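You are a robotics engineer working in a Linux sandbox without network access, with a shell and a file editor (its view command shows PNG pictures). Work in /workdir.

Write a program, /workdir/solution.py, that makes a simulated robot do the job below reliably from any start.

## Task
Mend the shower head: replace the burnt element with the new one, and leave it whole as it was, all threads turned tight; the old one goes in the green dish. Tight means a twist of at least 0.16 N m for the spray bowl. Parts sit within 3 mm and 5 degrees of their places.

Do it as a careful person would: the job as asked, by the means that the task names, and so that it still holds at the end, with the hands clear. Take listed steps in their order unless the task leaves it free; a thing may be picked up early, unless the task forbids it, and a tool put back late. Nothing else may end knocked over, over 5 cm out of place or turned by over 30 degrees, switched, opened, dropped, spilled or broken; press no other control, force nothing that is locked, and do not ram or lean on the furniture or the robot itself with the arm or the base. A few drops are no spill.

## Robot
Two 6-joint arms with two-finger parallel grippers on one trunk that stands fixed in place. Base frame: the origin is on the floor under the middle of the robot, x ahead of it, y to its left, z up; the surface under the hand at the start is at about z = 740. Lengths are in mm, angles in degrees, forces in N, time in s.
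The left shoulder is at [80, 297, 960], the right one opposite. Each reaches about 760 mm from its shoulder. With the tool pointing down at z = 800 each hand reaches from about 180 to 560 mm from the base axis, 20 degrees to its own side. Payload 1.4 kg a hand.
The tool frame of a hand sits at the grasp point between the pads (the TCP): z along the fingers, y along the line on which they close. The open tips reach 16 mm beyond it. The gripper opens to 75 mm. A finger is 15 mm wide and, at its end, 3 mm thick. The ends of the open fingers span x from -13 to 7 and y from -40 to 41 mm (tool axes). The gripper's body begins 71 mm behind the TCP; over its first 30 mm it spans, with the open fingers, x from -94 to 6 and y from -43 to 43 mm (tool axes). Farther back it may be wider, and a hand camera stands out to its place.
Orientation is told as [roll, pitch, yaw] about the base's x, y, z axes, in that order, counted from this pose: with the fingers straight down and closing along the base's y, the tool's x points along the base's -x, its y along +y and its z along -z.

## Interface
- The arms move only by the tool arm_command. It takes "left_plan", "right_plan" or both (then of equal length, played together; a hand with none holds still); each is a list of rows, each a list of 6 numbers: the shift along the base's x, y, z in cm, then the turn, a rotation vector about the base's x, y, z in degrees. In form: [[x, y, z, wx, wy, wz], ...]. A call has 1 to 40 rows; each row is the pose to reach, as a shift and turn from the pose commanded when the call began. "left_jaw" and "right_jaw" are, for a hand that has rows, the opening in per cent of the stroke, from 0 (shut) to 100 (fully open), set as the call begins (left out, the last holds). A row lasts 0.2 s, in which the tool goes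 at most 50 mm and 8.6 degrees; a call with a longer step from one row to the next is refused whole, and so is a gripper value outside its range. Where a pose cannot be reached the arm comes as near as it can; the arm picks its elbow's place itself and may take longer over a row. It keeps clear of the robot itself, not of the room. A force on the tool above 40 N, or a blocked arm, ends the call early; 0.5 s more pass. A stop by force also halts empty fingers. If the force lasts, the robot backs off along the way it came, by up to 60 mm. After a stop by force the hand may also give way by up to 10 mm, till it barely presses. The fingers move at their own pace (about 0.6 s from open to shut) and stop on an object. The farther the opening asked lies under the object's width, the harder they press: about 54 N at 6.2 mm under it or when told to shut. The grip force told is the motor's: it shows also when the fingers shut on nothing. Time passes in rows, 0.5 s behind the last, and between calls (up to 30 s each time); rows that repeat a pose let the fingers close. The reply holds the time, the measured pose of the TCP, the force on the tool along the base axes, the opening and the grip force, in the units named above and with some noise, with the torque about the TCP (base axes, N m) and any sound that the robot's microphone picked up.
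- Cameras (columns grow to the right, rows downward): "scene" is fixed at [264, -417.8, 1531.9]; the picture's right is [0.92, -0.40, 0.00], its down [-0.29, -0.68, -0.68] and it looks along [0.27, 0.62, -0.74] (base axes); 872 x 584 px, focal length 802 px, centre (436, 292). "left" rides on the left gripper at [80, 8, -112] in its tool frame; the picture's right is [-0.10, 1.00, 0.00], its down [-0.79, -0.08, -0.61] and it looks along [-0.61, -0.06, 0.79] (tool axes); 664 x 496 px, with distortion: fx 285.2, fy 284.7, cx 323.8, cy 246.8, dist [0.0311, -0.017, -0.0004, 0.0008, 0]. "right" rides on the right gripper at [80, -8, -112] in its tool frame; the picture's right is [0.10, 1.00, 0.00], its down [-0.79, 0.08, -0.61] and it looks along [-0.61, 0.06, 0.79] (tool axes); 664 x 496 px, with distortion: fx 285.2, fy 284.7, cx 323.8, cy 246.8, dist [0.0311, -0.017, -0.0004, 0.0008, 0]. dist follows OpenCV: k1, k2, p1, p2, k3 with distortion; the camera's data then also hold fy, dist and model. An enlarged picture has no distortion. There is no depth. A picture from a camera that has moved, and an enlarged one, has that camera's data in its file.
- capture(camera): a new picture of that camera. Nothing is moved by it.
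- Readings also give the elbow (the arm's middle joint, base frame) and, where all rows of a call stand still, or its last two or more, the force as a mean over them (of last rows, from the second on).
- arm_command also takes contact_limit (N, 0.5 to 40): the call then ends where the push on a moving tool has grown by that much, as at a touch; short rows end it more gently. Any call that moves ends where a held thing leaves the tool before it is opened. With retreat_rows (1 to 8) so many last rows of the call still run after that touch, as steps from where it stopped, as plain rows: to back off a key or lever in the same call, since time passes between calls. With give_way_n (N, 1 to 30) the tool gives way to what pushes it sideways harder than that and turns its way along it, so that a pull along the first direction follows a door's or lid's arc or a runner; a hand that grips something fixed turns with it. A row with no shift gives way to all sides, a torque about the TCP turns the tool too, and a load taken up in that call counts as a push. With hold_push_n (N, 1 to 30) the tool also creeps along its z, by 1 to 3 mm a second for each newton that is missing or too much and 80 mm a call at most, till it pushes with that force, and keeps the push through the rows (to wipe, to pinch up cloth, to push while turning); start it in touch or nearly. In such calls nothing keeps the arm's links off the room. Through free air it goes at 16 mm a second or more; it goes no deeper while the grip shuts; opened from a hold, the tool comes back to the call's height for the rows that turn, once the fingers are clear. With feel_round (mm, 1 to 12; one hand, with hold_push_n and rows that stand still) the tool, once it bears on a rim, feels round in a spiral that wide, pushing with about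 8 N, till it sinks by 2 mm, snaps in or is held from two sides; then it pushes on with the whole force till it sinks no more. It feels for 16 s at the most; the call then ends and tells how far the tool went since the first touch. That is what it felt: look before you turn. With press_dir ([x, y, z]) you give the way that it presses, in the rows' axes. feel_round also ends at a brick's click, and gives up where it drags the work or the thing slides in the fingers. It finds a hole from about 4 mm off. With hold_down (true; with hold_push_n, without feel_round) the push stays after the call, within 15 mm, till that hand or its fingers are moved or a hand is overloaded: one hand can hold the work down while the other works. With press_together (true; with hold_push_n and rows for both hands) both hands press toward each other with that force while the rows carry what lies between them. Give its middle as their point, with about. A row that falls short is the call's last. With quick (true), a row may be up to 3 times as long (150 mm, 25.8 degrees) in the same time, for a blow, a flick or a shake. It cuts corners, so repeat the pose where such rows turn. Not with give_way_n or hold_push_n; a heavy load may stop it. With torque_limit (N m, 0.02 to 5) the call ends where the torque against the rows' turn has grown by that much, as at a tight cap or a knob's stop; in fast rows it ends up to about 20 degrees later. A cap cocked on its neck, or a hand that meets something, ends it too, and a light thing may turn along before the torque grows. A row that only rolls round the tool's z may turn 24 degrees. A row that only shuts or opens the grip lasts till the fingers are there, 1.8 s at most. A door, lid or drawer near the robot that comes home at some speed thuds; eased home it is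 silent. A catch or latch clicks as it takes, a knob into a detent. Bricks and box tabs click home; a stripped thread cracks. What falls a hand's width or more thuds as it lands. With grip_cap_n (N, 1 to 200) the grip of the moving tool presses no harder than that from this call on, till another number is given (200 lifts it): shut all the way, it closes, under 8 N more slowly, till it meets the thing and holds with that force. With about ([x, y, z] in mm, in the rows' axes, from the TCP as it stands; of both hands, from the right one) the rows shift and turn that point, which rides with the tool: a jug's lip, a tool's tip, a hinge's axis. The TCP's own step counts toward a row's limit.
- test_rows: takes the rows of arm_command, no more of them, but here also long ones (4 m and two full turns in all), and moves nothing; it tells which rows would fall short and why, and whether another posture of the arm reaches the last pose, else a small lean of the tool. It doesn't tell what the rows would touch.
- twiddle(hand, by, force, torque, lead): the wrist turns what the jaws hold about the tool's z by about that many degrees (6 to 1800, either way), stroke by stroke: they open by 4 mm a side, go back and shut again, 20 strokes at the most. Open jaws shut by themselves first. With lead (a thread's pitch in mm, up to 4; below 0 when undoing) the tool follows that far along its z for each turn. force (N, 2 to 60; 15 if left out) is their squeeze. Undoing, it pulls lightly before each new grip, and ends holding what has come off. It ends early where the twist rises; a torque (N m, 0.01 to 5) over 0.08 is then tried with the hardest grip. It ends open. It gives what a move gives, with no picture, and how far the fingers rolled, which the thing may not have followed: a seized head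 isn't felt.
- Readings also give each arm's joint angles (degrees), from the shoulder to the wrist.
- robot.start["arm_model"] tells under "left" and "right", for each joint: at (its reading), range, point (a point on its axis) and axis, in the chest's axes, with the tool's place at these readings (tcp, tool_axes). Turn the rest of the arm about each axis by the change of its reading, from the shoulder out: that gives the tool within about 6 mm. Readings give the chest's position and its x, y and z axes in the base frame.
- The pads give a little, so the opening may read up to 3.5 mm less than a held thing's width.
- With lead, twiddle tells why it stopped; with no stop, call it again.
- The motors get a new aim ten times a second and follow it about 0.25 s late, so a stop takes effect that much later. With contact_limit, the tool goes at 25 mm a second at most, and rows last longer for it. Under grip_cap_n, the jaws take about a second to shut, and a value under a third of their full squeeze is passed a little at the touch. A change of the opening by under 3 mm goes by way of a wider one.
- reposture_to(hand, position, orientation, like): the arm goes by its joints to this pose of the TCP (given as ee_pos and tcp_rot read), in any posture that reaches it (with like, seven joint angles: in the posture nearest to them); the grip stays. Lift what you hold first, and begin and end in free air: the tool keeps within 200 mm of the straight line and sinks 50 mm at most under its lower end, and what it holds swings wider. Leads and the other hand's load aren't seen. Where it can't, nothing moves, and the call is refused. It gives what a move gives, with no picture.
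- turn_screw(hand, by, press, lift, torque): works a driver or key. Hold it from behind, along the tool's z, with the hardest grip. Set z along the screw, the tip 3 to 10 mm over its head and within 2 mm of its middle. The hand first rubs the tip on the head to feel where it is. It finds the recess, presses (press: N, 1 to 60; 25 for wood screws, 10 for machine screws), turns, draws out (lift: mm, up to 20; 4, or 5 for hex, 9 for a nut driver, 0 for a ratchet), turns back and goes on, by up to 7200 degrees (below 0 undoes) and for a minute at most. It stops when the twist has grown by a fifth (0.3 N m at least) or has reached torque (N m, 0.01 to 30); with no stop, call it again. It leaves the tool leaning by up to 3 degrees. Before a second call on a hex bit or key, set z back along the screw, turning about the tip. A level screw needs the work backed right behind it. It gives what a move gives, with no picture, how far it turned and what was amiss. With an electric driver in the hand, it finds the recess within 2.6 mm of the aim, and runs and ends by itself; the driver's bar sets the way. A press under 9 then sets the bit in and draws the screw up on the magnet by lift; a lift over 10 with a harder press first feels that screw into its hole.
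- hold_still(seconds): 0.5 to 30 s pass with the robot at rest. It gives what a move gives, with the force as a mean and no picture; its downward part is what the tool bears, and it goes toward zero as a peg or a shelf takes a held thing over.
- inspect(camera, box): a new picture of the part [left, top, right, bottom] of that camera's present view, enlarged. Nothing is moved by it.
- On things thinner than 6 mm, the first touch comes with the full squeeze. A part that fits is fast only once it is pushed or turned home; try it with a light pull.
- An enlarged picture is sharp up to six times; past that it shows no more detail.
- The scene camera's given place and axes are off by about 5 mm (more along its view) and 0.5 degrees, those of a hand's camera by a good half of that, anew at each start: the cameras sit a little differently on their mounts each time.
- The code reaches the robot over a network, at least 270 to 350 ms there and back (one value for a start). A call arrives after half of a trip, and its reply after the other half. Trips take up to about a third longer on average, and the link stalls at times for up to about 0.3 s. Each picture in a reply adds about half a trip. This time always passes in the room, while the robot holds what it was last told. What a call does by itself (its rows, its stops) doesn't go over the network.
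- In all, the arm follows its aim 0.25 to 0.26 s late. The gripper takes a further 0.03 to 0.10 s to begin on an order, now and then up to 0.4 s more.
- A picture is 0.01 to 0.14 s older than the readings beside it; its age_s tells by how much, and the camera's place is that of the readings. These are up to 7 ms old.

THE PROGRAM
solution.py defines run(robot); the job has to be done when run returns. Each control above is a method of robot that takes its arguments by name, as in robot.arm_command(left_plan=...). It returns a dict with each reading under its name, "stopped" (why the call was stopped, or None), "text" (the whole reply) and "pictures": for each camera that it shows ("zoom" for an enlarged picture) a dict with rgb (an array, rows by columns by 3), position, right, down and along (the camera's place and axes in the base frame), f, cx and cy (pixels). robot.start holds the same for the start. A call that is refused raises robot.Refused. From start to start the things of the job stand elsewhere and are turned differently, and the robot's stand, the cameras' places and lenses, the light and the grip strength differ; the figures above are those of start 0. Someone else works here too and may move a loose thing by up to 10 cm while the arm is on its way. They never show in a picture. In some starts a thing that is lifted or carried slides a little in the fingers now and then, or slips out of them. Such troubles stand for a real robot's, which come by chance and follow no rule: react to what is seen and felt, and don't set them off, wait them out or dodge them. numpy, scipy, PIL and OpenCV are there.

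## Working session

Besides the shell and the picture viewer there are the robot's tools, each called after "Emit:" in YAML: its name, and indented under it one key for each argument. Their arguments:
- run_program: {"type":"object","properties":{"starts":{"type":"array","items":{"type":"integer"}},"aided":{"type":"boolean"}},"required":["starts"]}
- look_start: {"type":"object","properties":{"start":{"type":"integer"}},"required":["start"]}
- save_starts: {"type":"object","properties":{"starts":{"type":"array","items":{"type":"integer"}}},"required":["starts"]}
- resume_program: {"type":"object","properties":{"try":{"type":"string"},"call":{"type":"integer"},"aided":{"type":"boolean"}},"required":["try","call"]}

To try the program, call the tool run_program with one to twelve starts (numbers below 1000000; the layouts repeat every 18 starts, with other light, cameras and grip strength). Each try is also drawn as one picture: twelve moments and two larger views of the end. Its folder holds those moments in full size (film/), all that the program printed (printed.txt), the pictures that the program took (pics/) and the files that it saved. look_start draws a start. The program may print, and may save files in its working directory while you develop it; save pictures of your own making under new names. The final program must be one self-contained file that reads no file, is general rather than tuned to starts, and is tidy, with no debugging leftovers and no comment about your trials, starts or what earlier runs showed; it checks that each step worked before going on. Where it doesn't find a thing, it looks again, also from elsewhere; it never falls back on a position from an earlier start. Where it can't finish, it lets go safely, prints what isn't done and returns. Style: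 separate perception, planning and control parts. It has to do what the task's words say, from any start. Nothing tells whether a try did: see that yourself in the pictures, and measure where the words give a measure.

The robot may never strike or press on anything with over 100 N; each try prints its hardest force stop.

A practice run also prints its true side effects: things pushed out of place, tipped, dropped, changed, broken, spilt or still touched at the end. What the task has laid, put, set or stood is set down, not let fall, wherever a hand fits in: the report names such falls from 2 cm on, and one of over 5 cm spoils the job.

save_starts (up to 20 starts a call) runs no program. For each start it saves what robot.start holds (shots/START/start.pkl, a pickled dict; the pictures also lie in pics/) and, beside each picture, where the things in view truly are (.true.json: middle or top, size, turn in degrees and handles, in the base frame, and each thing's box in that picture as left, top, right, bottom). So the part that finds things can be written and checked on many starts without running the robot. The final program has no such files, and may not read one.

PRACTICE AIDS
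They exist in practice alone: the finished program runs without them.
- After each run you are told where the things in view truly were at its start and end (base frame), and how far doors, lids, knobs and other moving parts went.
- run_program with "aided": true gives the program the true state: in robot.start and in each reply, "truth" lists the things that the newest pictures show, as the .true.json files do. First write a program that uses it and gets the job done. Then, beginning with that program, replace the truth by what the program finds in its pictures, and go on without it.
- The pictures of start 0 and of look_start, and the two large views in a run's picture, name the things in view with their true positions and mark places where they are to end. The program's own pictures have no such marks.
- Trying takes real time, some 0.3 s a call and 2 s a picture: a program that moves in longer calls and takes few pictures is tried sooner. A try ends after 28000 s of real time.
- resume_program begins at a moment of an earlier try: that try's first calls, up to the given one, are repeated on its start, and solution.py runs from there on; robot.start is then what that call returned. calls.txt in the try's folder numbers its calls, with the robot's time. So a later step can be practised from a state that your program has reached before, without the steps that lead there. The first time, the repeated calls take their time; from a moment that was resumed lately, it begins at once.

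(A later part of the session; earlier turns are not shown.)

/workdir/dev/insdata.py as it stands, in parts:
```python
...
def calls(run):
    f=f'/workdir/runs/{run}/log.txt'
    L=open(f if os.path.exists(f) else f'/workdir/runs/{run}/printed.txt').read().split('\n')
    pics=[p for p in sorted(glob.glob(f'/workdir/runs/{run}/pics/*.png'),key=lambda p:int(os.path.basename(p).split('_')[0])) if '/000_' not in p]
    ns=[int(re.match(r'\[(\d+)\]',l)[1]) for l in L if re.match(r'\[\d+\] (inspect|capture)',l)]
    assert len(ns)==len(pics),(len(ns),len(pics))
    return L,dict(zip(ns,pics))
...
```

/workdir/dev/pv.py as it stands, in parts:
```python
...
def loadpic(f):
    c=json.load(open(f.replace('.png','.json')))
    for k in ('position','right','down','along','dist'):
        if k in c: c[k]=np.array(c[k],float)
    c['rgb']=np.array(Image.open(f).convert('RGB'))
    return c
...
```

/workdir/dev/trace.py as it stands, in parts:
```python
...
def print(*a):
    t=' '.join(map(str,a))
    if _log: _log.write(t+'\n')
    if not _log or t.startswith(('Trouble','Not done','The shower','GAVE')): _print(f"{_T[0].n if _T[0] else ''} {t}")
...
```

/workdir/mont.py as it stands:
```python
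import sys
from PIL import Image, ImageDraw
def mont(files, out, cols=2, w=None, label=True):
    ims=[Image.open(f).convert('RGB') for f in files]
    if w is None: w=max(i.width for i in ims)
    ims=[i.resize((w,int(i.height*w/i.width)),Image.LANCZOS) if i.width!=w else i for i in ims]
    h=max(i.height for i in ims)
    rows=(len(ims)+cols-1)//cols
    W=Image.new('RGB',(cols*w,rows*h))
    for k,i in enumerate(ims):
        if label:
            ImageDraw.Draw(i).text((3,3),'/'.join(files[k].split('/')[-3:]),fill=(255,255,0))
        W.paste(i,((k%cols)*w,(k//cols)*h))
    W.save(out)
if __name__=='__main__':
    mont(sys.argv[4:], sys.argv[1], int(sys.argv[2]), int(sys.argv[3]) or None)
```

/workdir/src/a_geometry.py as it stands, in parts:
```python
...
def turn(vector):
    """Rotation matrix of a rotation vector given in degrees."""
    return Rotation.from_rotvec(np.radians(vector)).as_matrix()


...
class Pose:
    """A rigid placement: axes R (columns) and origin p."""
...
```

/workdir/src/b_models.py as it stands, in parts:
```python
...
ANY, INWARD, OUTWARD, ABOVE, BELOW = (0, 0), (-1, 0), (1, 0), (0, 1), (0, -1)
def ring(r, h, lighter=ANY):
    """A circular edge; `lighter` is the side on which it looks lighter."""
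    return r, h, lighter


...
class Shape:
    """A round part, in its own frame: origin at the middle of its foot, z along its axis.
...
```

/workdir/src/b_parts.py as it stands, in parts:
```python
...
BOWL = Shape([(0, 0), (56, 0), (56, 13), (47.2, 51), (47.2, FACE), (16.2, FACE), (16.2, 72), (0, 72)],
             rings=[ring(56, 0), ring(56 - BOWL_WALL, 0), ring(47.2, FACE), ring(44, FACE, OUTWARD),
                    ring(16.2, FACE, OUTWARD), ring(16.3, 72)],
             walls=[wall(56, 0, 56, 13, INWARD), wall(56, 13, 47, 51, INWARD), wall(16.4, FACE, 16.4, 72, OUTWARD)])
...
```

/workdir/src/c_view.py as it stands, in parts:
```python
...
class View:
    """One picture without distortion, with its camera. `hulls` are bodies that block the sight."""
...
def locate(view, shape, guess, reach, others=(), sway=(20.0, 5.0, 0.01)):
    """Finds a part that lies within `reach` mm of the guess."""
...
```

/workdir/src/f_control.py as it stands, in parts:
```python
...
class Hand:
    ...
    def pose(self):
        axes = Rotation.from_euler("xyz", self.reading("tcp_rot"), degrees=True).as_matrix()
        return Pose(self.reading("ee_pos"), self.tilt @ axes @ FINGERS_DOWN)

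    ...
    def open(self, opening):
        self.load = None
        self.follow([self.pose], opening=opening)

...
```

```bash
cd /workdir; R=runs/042_start40; python mont.py pics/m.png 3 600 $R/fit012_001_resting.jpg $R/fit018_006_BOWL.jpg $R/fit044_022_BOWL.jpg $R/fit053_026_BOWL.jpg $R/fit058_027_BOWL.jpg $R/fit059_028_BOWL.jpg; sed -n 200,400p $R/log.txt | grep -v resting | grep -v inspect | grep -v dots | cut -c1-220 | head -120
```

```text
    best_grasp ('left', 'spray bowl', (Grasp(yaw=np.float64(11.077621613650072), lean=54.0, hold=np.float64(2.5), aside=np.float64(54.25)), np.float64(11.32455532033676)))
[97] t=705.8 arm_ left 13 [ 266.8 -141.   -85.    30.2  -41.2  -47.2] {'left_jaw': 100.0} -> p=[423.9, 359.0, 871.5] r=[2.0, -53.1, 8.6] F=[-0.1, -0.3, 2.1] Tz=-0.03 w=75.0 g=0.0 
      fit BOWL p=[438.3 300.8 826.6] d=[-8.4 -6.4  1.9] tilt=[ -0.3  -0.9 -57.3] yaw=-179.9 share=0.31 n=90
      fit BOWL p=[441.4 297.5 821.8] d=[-5.2 -9.8 -2.9] tilt=[  0.4   2.9 -57.2] yaw=-179.9 share=0.47 n=125
[100] t=710.8 arm_ left 9 [ -1.   -9.7 -23.3   1.8  -1.4   0.7] {'left_jaw': 76.0} -> p=[426.2, 349.0, 849.4] r=[4.7, -54.8, 7.1] F=[-1.1, 1.5, 2.7] Tz=-0.03 w=56.7 g=0.1 
      fit BOWL p=[434.4 294.8 825.4] d=[-7.  -2.7  3.6] tilt=[  1.4   3.  -57.2] yaw=-180.0 share=0.70 n=324
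[102] t=715.0 arm_ left 11 [-9.5 -2.7  2.7  0.3 -1.   0.1] {'left_jaw': 76.0} -> p=[417.1, 346.4, 851.4] r=[4.8, -55.9, 6.9] F=[-0.9, 0.8, 1.7] Tz=-0.07 w=56.7 g=0.1 
      fit BOWL p=[434.3 294.7 825.7] d=[-0.1 -0.1  0.2] tilt=[  1.4   3.  -57.2] yaw=-180.0 share=0.79 n=360
[104] t=718.5 arm_ left 8 [ -0.5  -0.  -21.    0.    0.    0.2]  -> p=[415.7, 346.3, 830.0] r=[4.8, -55.9, 6.9] F=[-0.5, 0.6, 2.4] Tz=-0.03 w=56.7 g=0.1 
      fit BOWL p=[434.1 293.9 825.8] d=[-0.3 -0.8  0.1] tilt=[  1.3   3.1 -57.2] yaw=-180.0 share=0.79 n=332
[106] t=723.0 arm_ left 2 [0. 0. 0. 0. 0. 0.] {'grip_cap_n': 40.0, 'left_jaw': 0.0} -> p=[416.5, 347.4, 830.3] r=[5.1, -56.2, 7.3] F=[-0.9, 0.7, 0.0] Tz=0.01 w=3.2 g=35.7 
      TRUE [('spray bowl', [435.0, 294.0, 788.0], -19.0, 179)]
    take ('spray bowl', 900, None)
[107] t=732.6 arm_ left 29 [-60.2  52.3  14.8 -76.4  62.5  64.1]  -> p=[354.6, 400.7, 845.5] r=[4.0, 34.2, 91.5] F=[0.5, -0.3, 0.3] Tz=-0.06 w=3.2 g=36.0 
      fit BOWL p=[408.8 397.5 838.1] d=[-1.9  0.2  2.4] tilt=[ -0.2 -57.3  -1.4] yaw=-170.2 share=0.90 n=341
[109] t=735.4 arm_ left 5 [  3.1   0.1 -18.7  -1.4  -0.6   0.1]  -> p=[358.2, 400.4, 826.6] r=[4.0, 35.8, 92.2] F=[-1.4, -2.4, 0.2] Tz=-0.04 w=3.2 g=36.0 
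[110] t=739.9 arm_ left 18 [0. 0. 0. 0. 0. 0.] {'hold_push_n': 2.0, 'press_dir': [0.0, 0.0, -1.0]} -> p=[358.9, 399.0, 814.5] r=[3.6, 36.7, 92.2] F=[-2.9, -1.6, 2.4] Tz=0.02 w=3.2 g=36.3 
[111] t=741.5 arm_ left 2 [0. 0. 0. 0. 0. 0.] {'left_jaw': 65.33333333333333} -> p=[359.2, 399.4, 813.4] r=[3.3, 36.5, 92.0] F=[0.2, 0.1, 0.8] Tz=-0.01 w=49.5 g=0.1 
[112] t=743.0 arm_ left 3 [ 1.1 17.9 24.1  0.   0.   0. ]  -> p=[364.1, 416.3, 833.9] r=[2.9, 36.6, 92.6] F=[-0.5, -0.2, -0.1] Tz=0.05 w=49.5 g=0.0 
      fit BOWL p=[411.1 385.5 806.4] d=[ -1.6 -11.8  -1.3] tilt=[  0.1 -57.2   3.4] yaw=158.2 share=0.05 n=22
      fit BOWL p=[402.9 364.2 804.8] d=[ -9.8 -33.   -2.9] tilt=[ -2.6 -56.5   9.1] yaw=131.7 share=0.08 n=25
Trouble: the spray bowl isn't where it was
[115] t=747.0 arm_ left 9 [  1.8  42.  100.9   0.    0.    0. ]  -> p=[366.5, 438.2, 909.7] r=[2.2, 36.3, 92.3] F=[-2.7, -4.1, 0.1] Tz=0.05 w=49.5 g=0.1 ['left hand out of reach, approached as far as the arm can: row 6 (
[116] t=750.3 arm_ left 12 [-201.5   61.8   50.3   40.1  -12.1  -30.3] {'left_jaw': 100.0} -> p=[161.8, 498.3, 961.1] r=[0.7, -4.0, 60.4] F=[1.4, 2.4, 1.0] Tz=0.02 w=75.0 g=0.1 
[117] capture {'camera': 'scene'}
      TRUE [('spray bowl', [428.0, 291.0, 788.0], 74.0, 180)]
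    hunt ('spray bowl', array([438. , 305.4, 788.7]), array([  0.3,   0.7, -57.3]), None)
    best_grasp ('left', 'spray bowl', (Grasp(yaw=np.float64(10.753522690656135), lean=54.0, hold=np.float64(2.5), aside=np.float64(54.25)), np.float64(11.32455532033676)))
    best_grasp ('left', 'spray bowl', (Grasp(yaw=np.float64(10.753522690656135), lean=54.0, hold=np.float64(2.5), aside=np.float64(54.25)), np.float64(11.32455532033676)))
    best_grasp ('right', 'spray bowl', (Grasp(yaw=np.float64(78.01502818604493), lean=54.0, hold=np.float64(2.5), aside=np.float64(54.25)), np.float64(-3.9818770260044403)))
    best_grasp ('left', 'spray bowl', (Grasp(yaw=np.float64(10.753522690656135), lean=54.0, hold=np.float64(2.5), aside=np.float64(54.25)), np.float64(11.32455532033676)))
[123] t=806.9 arm_ left 13 [ 259.5 -141.3  -88.7   30.2  -42.3  -46.9] {'left_jaw': 100.0} -> p=[418.9, 358.0, 870.7] r=[2.2, -54.1, 8.0] F=[0.3, 0.2, 1.9] Tz=-0.05 w=75.0 g=0.0 
      fit BOWL p=[428.8 295.5 824.3] d=[-9.  -9.4 -0.4] tilt=[  1.5   2.  -57.2] yaw=180.0 share=0.47 n=134
[125] t=811.3 arm_ left 10 [ -8.3 -11.3 -21.8   0.6  -1.2   0.8] {'left_jaw': 76.0} -> p=[410.5, 347.3, 849.2] r=[3.2, -55.9, 8.0] F=[-0.4, -0.1, 1.6] Tz=-0.05 w=56.6 g=0.1 
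      fit BOWL p=[425.6 293.1 825.5] d=[-3.3 -2.5  1.2] tilt=[  1.4   3.  -57.2] yaw=180.0 share=0.82 n=383
[127] t=815.0 arm_ left 9 [-2.3 -2.3  3.   1.   0.1  0.1] {'left_jaw': 76.0} -> p=[407.8, 344.5, 851.9] r=[4.5, -55.9, 7.0] F=[-0.8, 1.2, 1.7] Tz=-0.01 w=56.6 g=0.1 
      fit BOWL p=[425.7 292.6 825.7] d=[ 0.1 -0.5  0.1] tilt=[  1.4   3.  -57.2] yaw=180.0 share=0.78 n=357
[129] t=818.4 arm_ left 8 [  0.4  -0.2 -21.6   0.2   0.   -0. ]  -> p=[408.6, 345.0, 829.7] r=[4.5, -55.9, 7.0] F=[-2.4, -0.9, 1.7] Tz=0.0 w=56.6 g=0.0 
      fit BOWL p=[425.2 291.5 825.9] d=[-0.5 -1.1  0.3] tilt=[  1.3   3.1 -57.2] yaw=180.0 share=0.78 n=326
[131] t=822.2 arm_ left 9 [-0.8 -1.4  0.7  0.3  0.1 -0. ]  -> p=[407.7, 343.0, 830.8] r=[5.5, -55.9, 6.3] F=[-0.7, 0.3, 2.2] Tz=-0.03 w=56.6 g=0.0 
      fit BOWL p=[425.2 291.5 825.9] d=[-0. -0. -0.] tilt=[  1.3   3.1 -57.2] yaw=180.0 share=0.79 n=330
[133] t=826.9 arm_ left 2 [0. 0. 0. 0. 0. 0.] {'grip_cap_n': 40.0, 'left_jaw': 0.0} -> p=[410.1, 344.0, 831.8] r=[5.6, -56.3, 6.4] F=[-1.1, -0.2, 1.4] Tz=-0.02 w=2.1 g=35.8 
      TRUE [('spray bowl', [429.0, 292.0, 788.0], 75.0, 180)]
    take ('spray bowl', 900, None)
[134] t=838.1 arm_ left 29 [-52.4  57.1  11.5 -76.2  62.8  64.5]  -> p=[355.0, 402.7, 843.2] r=[4.0, 34.3, 91.1] F=[-0.7, -0.7, 0.4] Tz=-0.06 w=2.1 g=35.5 
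      fit BOWL p=[409.3 397.7 835.4] d=[-0.5 -0.3  0. ] tilt=[ -1.4 -57.3  -0.7] yaw=-176.2 share=0.87 n=332
[136] t=840.8 arm_ left 4 [  2.5  -1.2 -16.   -0.7  -0.6   1.3]  -> p=[357.0, 401.6, 826.9] r=[3.3, 34.9, 91.9] F=[-1.7, -0.7, 0.6] Tz=-0.08 w=2.1 g=36.2 
[137] t=845.3 arm_ left 18 [0. 0. 0. 0. 0. 0.] {'hold_push_n': 2.0, 'press_dir': [0.0, 0.0, -1.0]} -> p=[357.1, 399.9, 815.2] r=[3.3, 36.0, 92.5] F=[-2.7, -2.0, 3.0] Tz=-0.01 w=2.1 g=36.0 
[138] t=846.9 arm_ left 2 [0. 0. 0. 0. 0. 0.] {'left_jaw': 65.33333333333333} -> p=[357.6, 400.6, 814.7] r=[3.1, 36.0, 92.5] F=[-0.9, -1.1, 1.0] Tz=-0.02 w=49.2 g=0.0 
[139] t=848.4 arm_ left 3 [ 0.9 17.7 24.2  0.   0.   0. ]  -> p=[363.1, 417.5, 836.2] r=[2.6, 36.1, 93.1] F=[0.3, -0.7, -1.0] Tz=0.05 w=49.2 g=0.1 
      fit BOWL p=[407.1 381.9 798.3] d=[ -4.  -15.   -9.7] tilt=[ -1.4 -57.2   3.5] yaw=155.9 share=0.05 n=19
      fit BOWL p=[410.4 367.9 809. ] d=[ -0.6 -29.    1. ] tilt=[ -0.3 -56.9   6.9] yaw=140.6 share=0.06 n=20
Trouble: the spray bowl isn't where it was
[142] t=852.5 arm_ left 9 [  1.2  41.5 101.4   0.    0.    0. ]  -> p=[364.3, 440.7, 913.6] r=[2.0, 35.7, 92.9] F=[-2.9, -4.0, 0.2] Tz=0.04 w=49.2 g=0.0 ['left hand out of reach, approached as far as the arm can: row 6 (
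[143] t=855.9 arm_ left 12 [-199.3   59.3   46.4   39.6  -11.6  -30.9] {'left_jaw': 100.0} -> p=[162.1, 498.6, 959.3] r=[0.5, -4.1, 60.7] F=[0.8, 1.9, 1.4] Tz=0.03 w=75.1 g=0.1 
[144] capture {'camera': 'scene'}
      TRUE [('spray bowl', [423.0, 291.0, 788.0], 142.0, 180)]
    hunt ('spray bowl', array([432.9, 304.5, 788.7]), array([  0.3,   0.7, -57.3]), None)
    best_grasp ('left', 'spray bowl', (Grasp(yaw=np.float64(10.628203386745957), lean=54.0, hold=np.float64(2.5), aside=np.float64(54.25)), np.float64(11.311323354104271)))
    best_grasp ('left', 'spray bowl', (Grasp(yaw=np.float64(10.628203386745957), lean=54.0, hold=np.float64(2.5), aside=np.float64(54.25)), np.float64(11.311323354104271)))
    best_grasp ('right', 'spray bowl', (Grasp(yaw=np.float64(78.32480786338984), lean=54.0, hold=np.float64(2.5), aside=np.float64(54.25)), np.float64(-0.6350036864873232)))
    best_grasp ('left', 'spray bowl', (Grasp(yaw=np.float64(10.628203386745957), lean=54.0, hold=np.float64(2.5), aside=np.float64(54.25)), np.float64(11.311323354104271)))
[150] t=920.5 arm_ left 13 [ 254.3 -142.4  -86.9   30.4  -42.1  -47.2] {'left_jaw': 100.0} -> p=[414.0, 357.4, 870.2] r=[3.2, -54.4, 7.2] F=[1.1, -1.1, 1.2] Tz=-0.04 w=75.1 g=0.0 
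      fit BOWL p=[423.3 295.  824.6] d=[-9.4 -9.1 -0.1] tilt=[  1.5   2.1 -57.2] yaw=-180.0 share=0.50 n=145
[152] t=924.6 arm_ left 9 [ -8.2 -10.3 -19.7   0.3  -1.3   0.8] {'left_jaw': 76.0} -> p=[405.8, 346.2, 851.9] r=[2.8, -55.8, 8.2] F=[-0.1, 0.1, 1.4] Tz=-0.05 w=57.1 g=0.0 
      fit BOWL p=[420.4 291.8 825.4] d=[-2.9 -3.1  0.8] tilt=[  1.4   3.  -57.2] yaw=-180.0 share=0.77 n=358
[154] t=928.4 arm_ left 9 [-2.5 -3.   0.2  1.1  0.1 -0. ] {'left_jaw': 76.0} -> p=[404.0, 343.1, 851.5] r=[4.6, -55.9, 6.8] F=[-1.1, 0.4, 1.7] Tz=-0.02 w=57.1 g=0.1 
      fit BOWL p=[420.6 292.3 825.7] d=[0.2 0.4 0.3] tilt=[  1.4   3.  -57.2] yaw=-180.0 share=0.79 n=362
[156] t=931.9 arm_ left 8 [ -0.8   0.7 -20.9   0.2   0.1  -0. ]  -> p=[402.7, 343.4, 830.7] r=[4.6, -55.9, 6.9] F=[-0.2, -0.1, 1.9] Tz=0.0 w=57.1 g=0.0 
      fit BOWL p=[420.3 291.2 825.8] d=[-0.3 -1.   0.1] tilt=[  1.3   3.1 -57.2] yaw=-179.9 share=0.82 n=347
[158] t=936.6 arm_ left 2 [0. 0. 0. 0. 0. 0.] {'grip_cap_n': 40.0, 'left_jaw': 0.0} -> p=[402.9, 344.8, 830.8] r=[5.1, -56.0, 6.8] F=[1.3, 0.0, 0.0] Tz=0.03 w=3.4 g=36.0 
      TRUE [('spray bowl', [422.0, 291.0, 788.0], 140.0, 179)]
    take ('spray bowl', 900, None)
[159] t=947.6 arm_ left 29 [-46.6  55.3  14.6 -76.2  62.9  64.5]  -> p=[354.4, 400.9, 844.6] r=[4.1, 34.4, 91.3] F=[-1.4, -1.7, 0.2] Tz=-0.03 w=3.3 g=36.0 
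      fit BOWL p=[408.5 397.7 836.8] d=[-1.9  0.7  2.1] tilt=[  0.1 -57.3  -1.3] yaw=-169.9 share=0.89 n=335
[161] t=950.3 arm_ left 4 [  3.5   0.2 -17.4  -1.3  -0.6  -0.2]  -> p=[358.6, 401.1, 828.1] r=[3.8, 35.7, 91.7] F=[-1.7, -1.6, 0.3] Tz=0.01 w=3.4 g=36.5 
[162] t=954.8 arm_ left 18 [0. 0. 0. 0. 0. 0.] {'hold_push_n': 2.0, 'press_dir': [0.0, 0.0, -1.0]} -> p=[359.5, 399.5, 815.5] r=[3.6, 36.7, 91.8] F=[-1.9, -1.6, 2.4] Tz=0.05 w=3.3 g=36.4 
[163] t=956.4 arm_ left 2 [0. 0. 0. 0. 0. 0.] {'left_jaw': 65.33333333333333} -> p=[360.5, 400.4, 814.0] r=[3.3, 36.5, 91.6] F=[-2.8, -2.4, 1.4] Tz=0.02 w=48.9 g=0.0 
[164] t=957.9 arm_ left 3 [ 1.2 17.9 24.1  0.   0.   0. ]  -> p=[365.3, 418.7, 836.8] r=[2.4, 36.7, 91.7] F=[-1.3, -2.4, -0.3] Tz=0.0 w=48.9 g=0.0 
      fit BOWL p=[411.4 391.5 808.3] d=[-1.8 -5.9  0.3] tilt=[  0.5 -57.2   3.2] yaw=158.9 share=0.04 n=20
      fit BOWL p=[388.7 371.7 805.9] d=[-24.5 -25.8  -2.1] tilt=[ -1.4 -57.1   4.2] yaw=151.6 share=0.06 n=19
Trouble: the spray bowl isn't where it was
##### withdraw t=957.9 undone=900
[167] t=963.4 arm_ left 13 [-200.4   82.1  123.    40.5  -12.9  -29.5] {'left_jaw': 100.0} -> p=[162.7, 496.0, 959.9] r=[0.2, -4.6, 60.4] F=[1.4, 1.7, 1.0] Tz=0.03 w=75.0 g=0.1 
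```

View /workdir/pics/m.png

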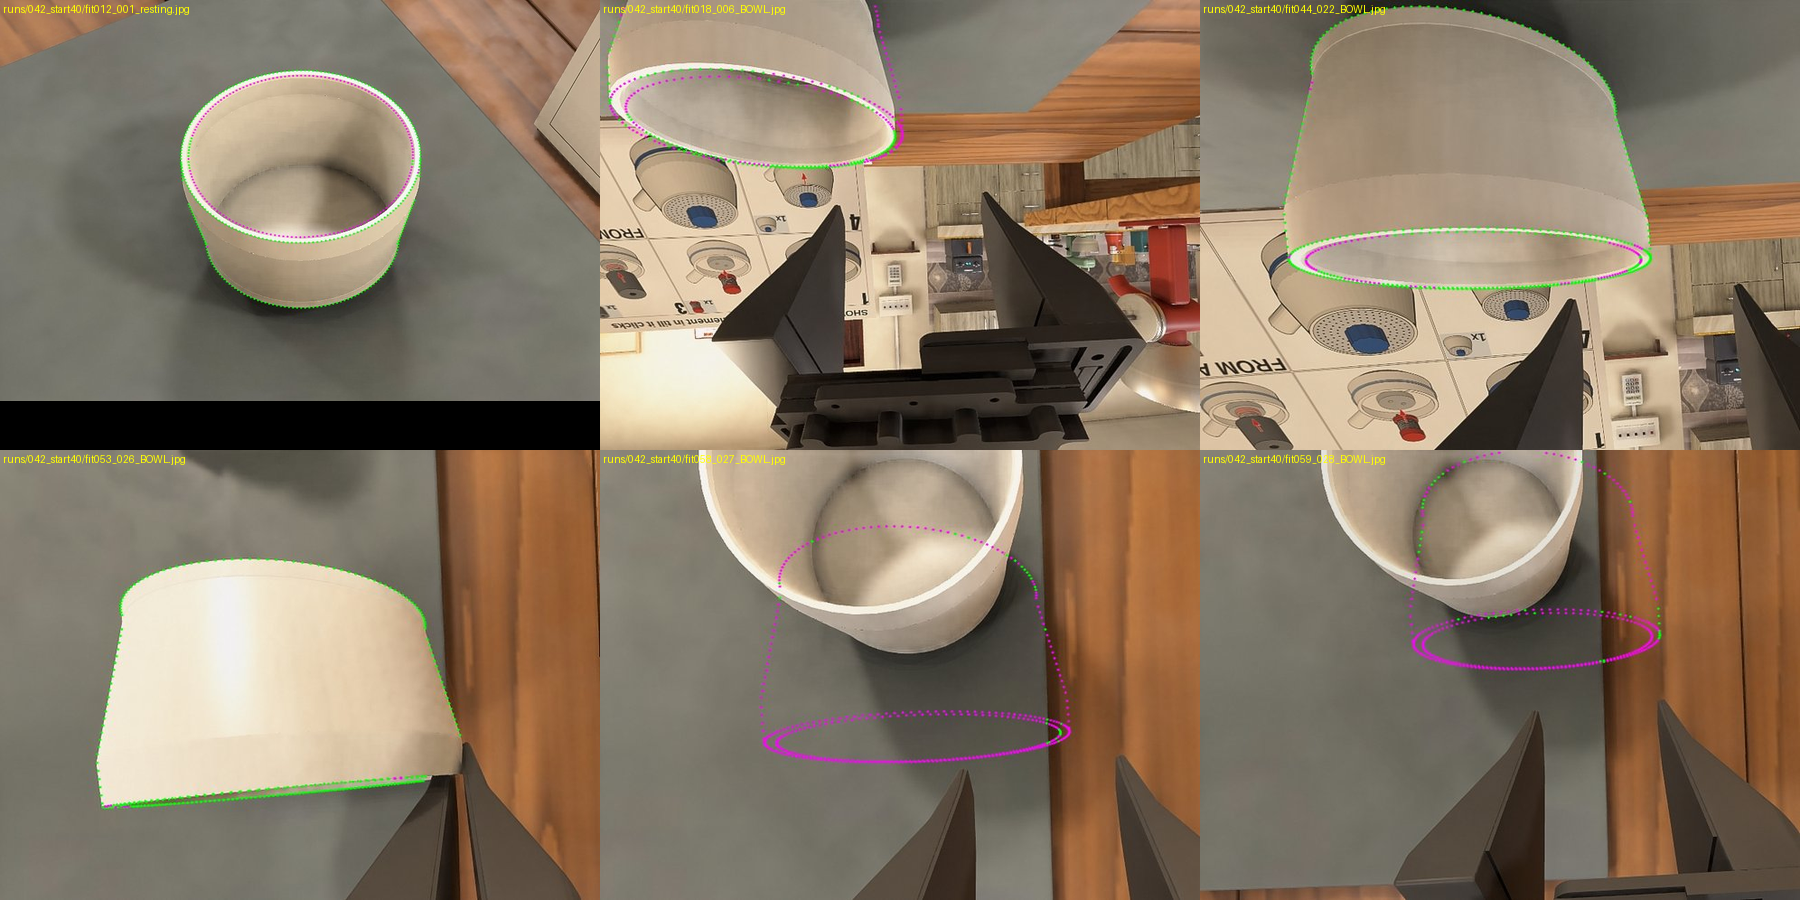

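```bash
cd /workdir; cat dev/insdata.py; cat dev/trace.py | head -150; cat dev/t_rest.py; cat dev/t_hunt.py
```

```text
exec(open('/workdir/dev/pv.py').read())
import re
def calls(run):
    f=f'/workdir/runs/{run}/log.txt'
    L=open(f if os.path.exists(f) else f'/workdir/runs/{run}/printed.txt').read().split('\n')
    pics=[p for p in sorted(glob.glob(f'/workdir/runs/{run}/pics/*.png'),key=lambda p:int(os.path.basename(p).split('_')[0])) if '/000_' not in p]
    ns=[int(re.match(r'\[(\d+)\]',l)[1]) for l in L if re.match(r'\[\d+\] (inspect|capture)',l)]
    assert len(ns)==len(pics),(len(ns),len(pics))
    return L,dict(zip(ns,pics))
def vec(s,key='p'): return np.array([float(x) for x in re.search(key+r'=\[([^\]]*)\]',s)[1].split()])
def cases(prefixes):
  for run in sorted(os.listdir('/workdir/runs')):
    if not run.startswith(prefixes): continue
    try: L,P=calls(run)
    except Exception as e: continue
    for i,l in enumerate(L):
        if l.strip().startswith('holes'):
            n=int(re.match(r'\[(\d+)\]',L[i-1])[1])
            back=L[max(i-12,0):i][::-1]
            try:
                tr=[x for x in back if 'TRUE' in x][0]; h=[x for x in back if 'fit HOUSING' in x][0]; e=[x for x in back if 'fit ELEMENT' in x][0]; pl=[x for x in back if 'pins' in x][0]
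            except IndexError: continue
            ty=lambda nm: float(re.search(r"'%s', \[[^\]]*\], (\S+),"%nm,tr)[1])
            yield dict(run=run,n=n,holes=P[n],pins=P[n-1],hpic=P[n-2],epic=P[n-3],hp=vec(h),ep=vec(e),y0=float(re.search(r'from (\S+)',l)[1]),yh=float(re.search(r'yaw=(\S+)',l)[1]),yp=float(re.search(r'yaw=(\S+)',pl)[1]),true=wrap(ty('new element')-ty('shower housing'),180),th=ty('shower housing')+90)
if __name__=='__main__':
    C=list(cases(('031','032','033','034')))
    for c in C: print(c['run'],c['n'],'pins',c['yp'],'holes',c['yh'],'from',c['y0'],'rel',round(wrap(c['yp']-c['yh'],180),1),'true',c['true'],'err',round(wrap(c['true']-c['yp']+c['yh'],180),1),'err0',round(wrap(c['true']-c['yp']+c['y0'],180),1),'true housing',c['th'])
    sheet([loadpic(c['holes'])['rgb'] for c in C[-12:]],cols=4,w=480)


# ---------------- development only ----------------
import pickle as _pk, base64 as _b64, time as _tm
from PIL import Image as _Im
np.set_printoptions(precision=1,suppress=True,linewidth=200)
class Tracer:
    def __init__(s,robot):
        s._r=robot; s.start=robot.start; s.Refused=robot.Refused; s.n=0; s.truth={}; s.job=None; s.t=0
    def __getattr__(s,name):
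        def f(**kw):
            r=getattr(s._r,name)(**kw); s.n+=1; _T[0]=s
            t=r.get('truth')
            if t is not None: s.truth={o['name']:o for o in (t['things'] if isinstance(t,dict) else t)}
            if 'time' in r and name not in('capture','inspect'):
                s.t=r['time']
                h=kw.get('hand') or ('left' if 'left_plan' in kw or 'right_plan' not in kw else 'right')
                plan=kw.get(h+'_plan'); o={k:v for k,v in kw.items() if not k.endswith('_plan')}
                ex=[l for l in r['text'].split('\n') if not l.startswith(("left joints","right joints",'left_','right_','time','chest'))]
                print(f"[{s.n}] t={r['time']} {name[:4]} {h} {len(plan) if plan else ''} {np.array(plan[-1])*[10,10,10,1,1,1] if plan else ''} {o or ''} -> p={r[h+'_ee_pos']} r={r[h+'_tcp_rot']} F={r[h+'_wrist_force']} Tz={r[h+'_torque'][2]} w={r[h+'_width']} g={r[h+'_grasp_force']} {ex or ''}")
            else: print(f"[{s.n}] {name} {kw}")
            return r
        return f
_T=[None]; _cnt=[0]
def tr(*names):
    T=_T[0].truth
    if T: print('      TRUE',[(n,T[n]['centre'],T[n]['yaw'],T[n]['tilt']) for n in T if 'centre' in T[n] and any(k in n for k in names)])
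def _name(shape):
    return next((k for k,v in globals().items() if v is shape and k.isupper()),'shape')
def _draw(view,shape,pose,others,tag):
    im=view.rgb.copy()
    p,px,n,sg=visible_edges(view,shape,pose,others)
    if len(p):
        o,c=nearest_edges(view,px,n,sg,2.5)
        for u,oo,cc in zip(px,o,c): cv2.circle(im,tuple(np.round(u*16).astype(int).tolist()),12,(0,255,0) if abs(oo)<1.2 and cc>.05 else (255,0,255),-1,cv2.LINE_AA,4)
    _cnt[0]+=1
    _Im.fromarray(im).save(f'fit{_T[0].n:03d}_{_cnt[0]:03d}_{tag}.jpg',quality=85)
_locate=locate
def locate(view,shape,guess,reach,others=(),**kw):
    f=_locate(view,shape,guess,reach,others,**kw)
    print(f"      fit {_name(shape)} p={f.pose.p} d={f.pose.p-guess.p} tilt={f.pose.axis*57.3} yaw={f.pose.yaw:.1f} share={f.share:.2f} n={f.count:.0f}")
    if DRAW: _draw(view,shape,f.pose,others,_name(shape))
    return f
_noz=fit_nozzles
def fit_nozzles(view,pose):
    f=_noz(view,pose)
    print(f"      dots p={f.pose.p} tilt={f.pose.axis[:2]*57.3} yaw={f.pose.yaw:.1f} share={f.share:.2f} n={f.count:.0f}")
    return f
_pins=fit_pins
def fit_pins(view,pose):
    f=_pins(view,pose)
    print(f"      pins yaw={f.pose.yaw:.1f} share={f.share:.2f} n={f.count:.0f}")
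    return f
_holes=fit_holes
def fit_holes(view,pose):
    f=_holes(view,pose)
    print(f"      holes yaw={f.yaw:.1f} from {pose.yaw:.1f}")
    return f
_log=open('log.txt','w',buffering=1) if 'R0' not in globals() and 'OFFLINE' not in globals() else None
_print=print
def print(*a):
    t=' '.join(map(str,a))
    if _log: _log.write(t+'\n')
    if not _log or t.startswith(('Trouble','Not done','The shower','GAVE')): _print(f"{_T[0].n if _T[0] else ''} {t}")
DRAW=True
_SH={k:v for k,v in globals().items() if isinstance(v,Shape)}
def _enc(o,job):
    if isinstance(o,Pose): return ('P',o.p.tolist(),o.R.tolist())
    if isinstance(o,np.ndarray): return ('A',o.tolist())
    if isinstance(o,Part): return ('part',(job.parts+[job.housing]).index(o))
    if isinstance(o,(list,tuple)): return ('L',[_enc(x,job) for x in o])
    if isinstance(o,(bool,str,type(None))): return ('V',o)
    if isinstance(o,(int,float,np.number)): return ('V',float(o))
    return None
def _dec(e,job):
    return {'P':lambda:Pose(e[1],e[2]),'A':lambda:np.array(e[1]),'part':lambda:(job.parts+[job.housing])[e[1]],'L':lambda:[_dec(x,job) for x in e[1]],'V':lambda:e[1]}[e[0]]()
def checkpoint(job,tag):
    job.rig.call('hold_still',seconds=0.5)
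    st={'job':{k:_enc(v,job) for k,v in vars(job).items() if k not in('parts','bowl','chamber','burnt','new','housing','hands') and _enc(v,job)},
        'places':[_enc(p.place,job) for p in job.parts+[job.housing]],
        'hands':{h.side:{k:_enc(v,job) for k,v in vars(h).items() if _enc(v,job)} for h in (job.left,job.right)},
        'wide':{k:(v.f,v.centre.tolist(),v.size.tolist(),_enc(v.camera,job)) for k,v in job.rig.wide.items()},'n':job.rig.robot.n,'tag':tag}
    open(f'state_{tag}.txt','w').write(repr(st)); print(f'=== checkpoint {tag} at call {job.rig.robot.n}')
def restore(robot,st):
    job=Job.__new__(Job); R=Tracer(robot); R.n=st['n']; _T[0]=R
    def rig_init(s,robot):
        s.robot=robot; s.readings=dict(robot.start); s.wide={}; s.sounds=''
        for k,(f,c,sz,cam) in st['wide'].items():
            v=View.__new__(View); v.f,v.centre,v.size,v.camera=f,np.array(c),np.array(sz),_dec(cam,None); s.wide[k]=v
    Rig.__init__=rig_init; job.__init__(R)
    for k,e in st['job'].items(): setattr(job,k,_dec(e,job))
    for p,e in zip(job.parts+[job.housing],st['places']): p.place=_dec(e,job)
    for h in (job.left,job.right):
        for k,e in st['hands'][h.side].items(): setattr(h,k,_dec(e,job))
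    return job
"""replays every logged zoom of a hunt through the present fit_resting"""
exec(open('/workdir/dev/insdata.py').read().split("if __name__")[0])
runs=sys.argv[1].split(','); only=sys.argv[2] if len(sys.argv)>2 else ''
ims=[]
for run in sorted(os.listdir('runs')):
    if not run.startswith(tuple(runs)): continue
    try: L,P=calls(run)
    except Exception: continue
    n=0;k=0;step=''
    for i,l in enumerate(L):
        m=re.match(r'\[(\d+)\] (.*)',l)
        if m: n=int(m[1])
        if l.startswith('#####'): step=l.split()[1]
        m=re.match(r'\s+resting (\w+) at',l)
        if m and only in m[1]:
            k+=1
            if k>14: break
            sh=globals()[m[1]]; col={'BOWL':is_blue,'CHAMBER':is_dull}.get(m[1], is_dull if step=='discard_burnt' else is_red)
            v=View(loadpic(P[n])); cam=re.search(r"'camera': '(\w+)'",L[i-1])[1]
            spot=vec(l.replace(' at ',' at='),'at')
            t=time.time(); f=fit_resting(v,sh,col,spot)
            old=float(re.search(r'share=(\S+)',l)[1]); ot=angle_between(vec(l,'tilt'),Z)
            print(f"{run} {n} {cam:5} {m[1]:7} old {old:.2f} tilt {ot:3.0f} | new {f.share:.2f} tilt {f.pose.tilt:3.0f} n {f.count:.0f} mid {f.pose.at(Z*sh.height/2)} {time.time()-t:.1f}s",'*' if (f.share>.55)!=(old>.55) or (f.share>.55 and abs(ot-f.pose.tilt)>8) else '',flush=True)
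            if f.share>.45: ims.append(overlay(v,[(sh,f.pose)]))
if ims: sheet(ims[:16],cols=4,w=480)
exec(open('/workdir/dev/insdata.py').read().split("if __name__")[0])
if len(sys.argv)>1: exec(open('/tmp/src_036/d_find.py').read())
for run in sorted(os.listdir('runs')):
    if not run.startswith(('032','034')): continue
    try: L,P=calls(run)
    except Exception: continue
    n=0; step=''; pic=None; T={}
    for l in L:
        m=re.match(r'\[(\d+)\] (.*)',l)
        if m: n=int(m[1])
        if l.startswith('#####'): step=l.split()[1]
        if 'TRUE' in l and pic is None:
            for nm,c,y,t in eval(l.split('TRUE')[1]): T[nm]=np.array(c)
        if m and 'capture' in l and 'scene' in l and step=='discard_burnt' and pic is None: pic=P[n]
    if not pic: continue
    v=View(loadpic(pic)); h=T['shower housing']-[32,0,0]
    spots=[np.array([h[0]+x,h[1]+y,752.]) for x in range(-180,181,60) for y in range(-360,361,60)]
    out=[]
    for nm,sh,col in (('spray bowl',BOWL,is_blue),('heating chamber',CHAMBER,is_dull),('new element',ELEMENT,is_red),('burnt element',ELEMENT,is_dull)):
        if nm not in T: continue
        S=likely_spots(v,sh,col,spots)
        d=[np.linalg.norm((s-T[nm])[:2]) for s in S]
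        k=next((i for i,x in enumerate(d) if x<35),None)
        out.append((nm[:5],k,None if k is None else round(d[k]),len(S)))
    print(run,out,flush=True)
```

```bash
cd /workdir; export OMP_NUM_THREADS=1 OPENBLAS_NUM_THREADS=1; cat dev/pv.py; cat > /tmp/t1.py <<'E'
exec(open('/workdir/dev/insdata.py').read().split("if __name__")[0])
L,P=calls('042_start40')
def bowl(r, inner=ANY):
    return Shape(BOWL.profile,[ring(56,0),ring(r,0,inner)]+BOWL.rings[2:],BOWL.walls)
for n in (12,18,44,48,58,59):
    v=View(loadpic(P[n]))
    spot=np.array([575,305,752.]) if n<50 else np.array([430,292,752.])
    if n==12: spot=np.array([585,318,752.])
    g=Pose(spot+Z*72,turn(X*180))
    out=[]
    for r in (52,52.5,53,53.5,54):
        f=locate(v,bowl(r),g,25)
        out.append((r,round(f.share,2),round(f.count)))
    print(n,out,f.pose.p,f.pose.axis)
E
timeout 500 python /tmp/t1.py
```

```text
import json, pickle, glob, time, sys, os
from PIL import Image
for _f in ('a_geometry','b_models','b_parts','c_view','d_find'): exec(open(f'/workdir/src/{_f}.py').read())
np.set_printoptions(precision=2,suppress=True,linewidth=170)
def loadpic(f):
    c=json.load(open(f.replace('.png','.json')))
    for k in ('position','right','down','along','dist'):
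        if k in c: c[k]=np.array(c[k],float)
    c['rgb']=np.array(Image.open(f).convert('RGB'))
    return c
def overlay(view,items,others=(),im=None):
    im=view.rgb.copy() if im is None else im
    for shape,pose in items:
        p,px,n,sg=visible_edges(view,shape,pose,others)
        if not len(p): continue
        o,c=nearest_edges(view,px,n,sg,2.5)
        for u,oo,cc in zip(px,o,c):
            cv2.circle(im,tuple(np.round(u*16).astype(int).tolist()),14,(0,255,0) if abs(oo)<1.2 and cc>.05 else (255,0,255),-1,cv2.LINE_AA,4)
    return im
def sheet(ims,out='/workdir/pics/m.png',cols=3,w=600):
    ims=[cv2.resize(i,(w,int(i.shape[0]*w/i.shape[1])),interpolation=cv2.INTER_AREA) for i in ims]
    h=max(i.shape[0] for i in ims); rows=(len(ims)+cols-1)//cols
    W=np.zeros((rows*h,cols*w,3),np.uint8)
    for k,i in enumerate(ims): W[(k//cols)*h:(k//cols)*h+i.shape[0],(k%cols)*w:(k%cols+1)*w]=i
    Image.fromarray(W).save(out)
def tool_of(r,h='left'):
    return Pose(r[h+'_ee_pos'],Rotation.from_euler('xyz',r[h+'_tcp_rot'],degrees=True).as_matrix()@FINGERS_DOWN)
def shot(k): return pickle.load(open(f'/workdir/shots/{k}/start.pkl','rb'))
def logof(run):
    return {e[0]:e for e in pickle.load(open(f'/workdir/runs/{run}/log.pkl','rb'))}
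12 [(52, 0.68, 321), (52.5, 0.64, 300), (53, 0.88, 415), (53.5, 0.97, 461), (54, 0.62, 298)] [580.91 310.53 829.37] [ 0.01  0.01 -1.  ]
18 [(52, 0.45, 130), (52.5, 0.47, 136), (53, 0.55, 159), (53.5, 0.58, 170), (54, 0.54, 157)] [566.98 307.03 825.24] [-0.01  0.03 -1.  ]
44 [(52, 0.43, 197), (52.5, 0.45, 197), (53, 0.48, 206), (53.5, 0.46, 203), (54, 0.48, 218)] [567.83 303.11 825.34] [ 0.01  0.03 -1.  ]
48 [(52, 0.46, 205), (52.5, 0.46, 203), (53, 0.46, 204), (53.5, 0.44, 197), (54, 0.39, 185)] [565.   302.82 827.74] [ 0.01  0.02 -1.  ]
58 [(52, 0.65, 184), (52.5, 0.69, 194), (53, 0.78, 221), (53.5, 0.87, 248), (54, 0.65, 186)] [415.34 290.22 825.71] [ 0.03  0.03 -1.  ]
59 [(52, 0.7, 160), (52.5, 0.71, 161), (53, 0.81, 184), (53.5, 0.73, 168), (54, 0.45, 104)] [416.99 289.47 821.48] [-0.  0. -1.]
```

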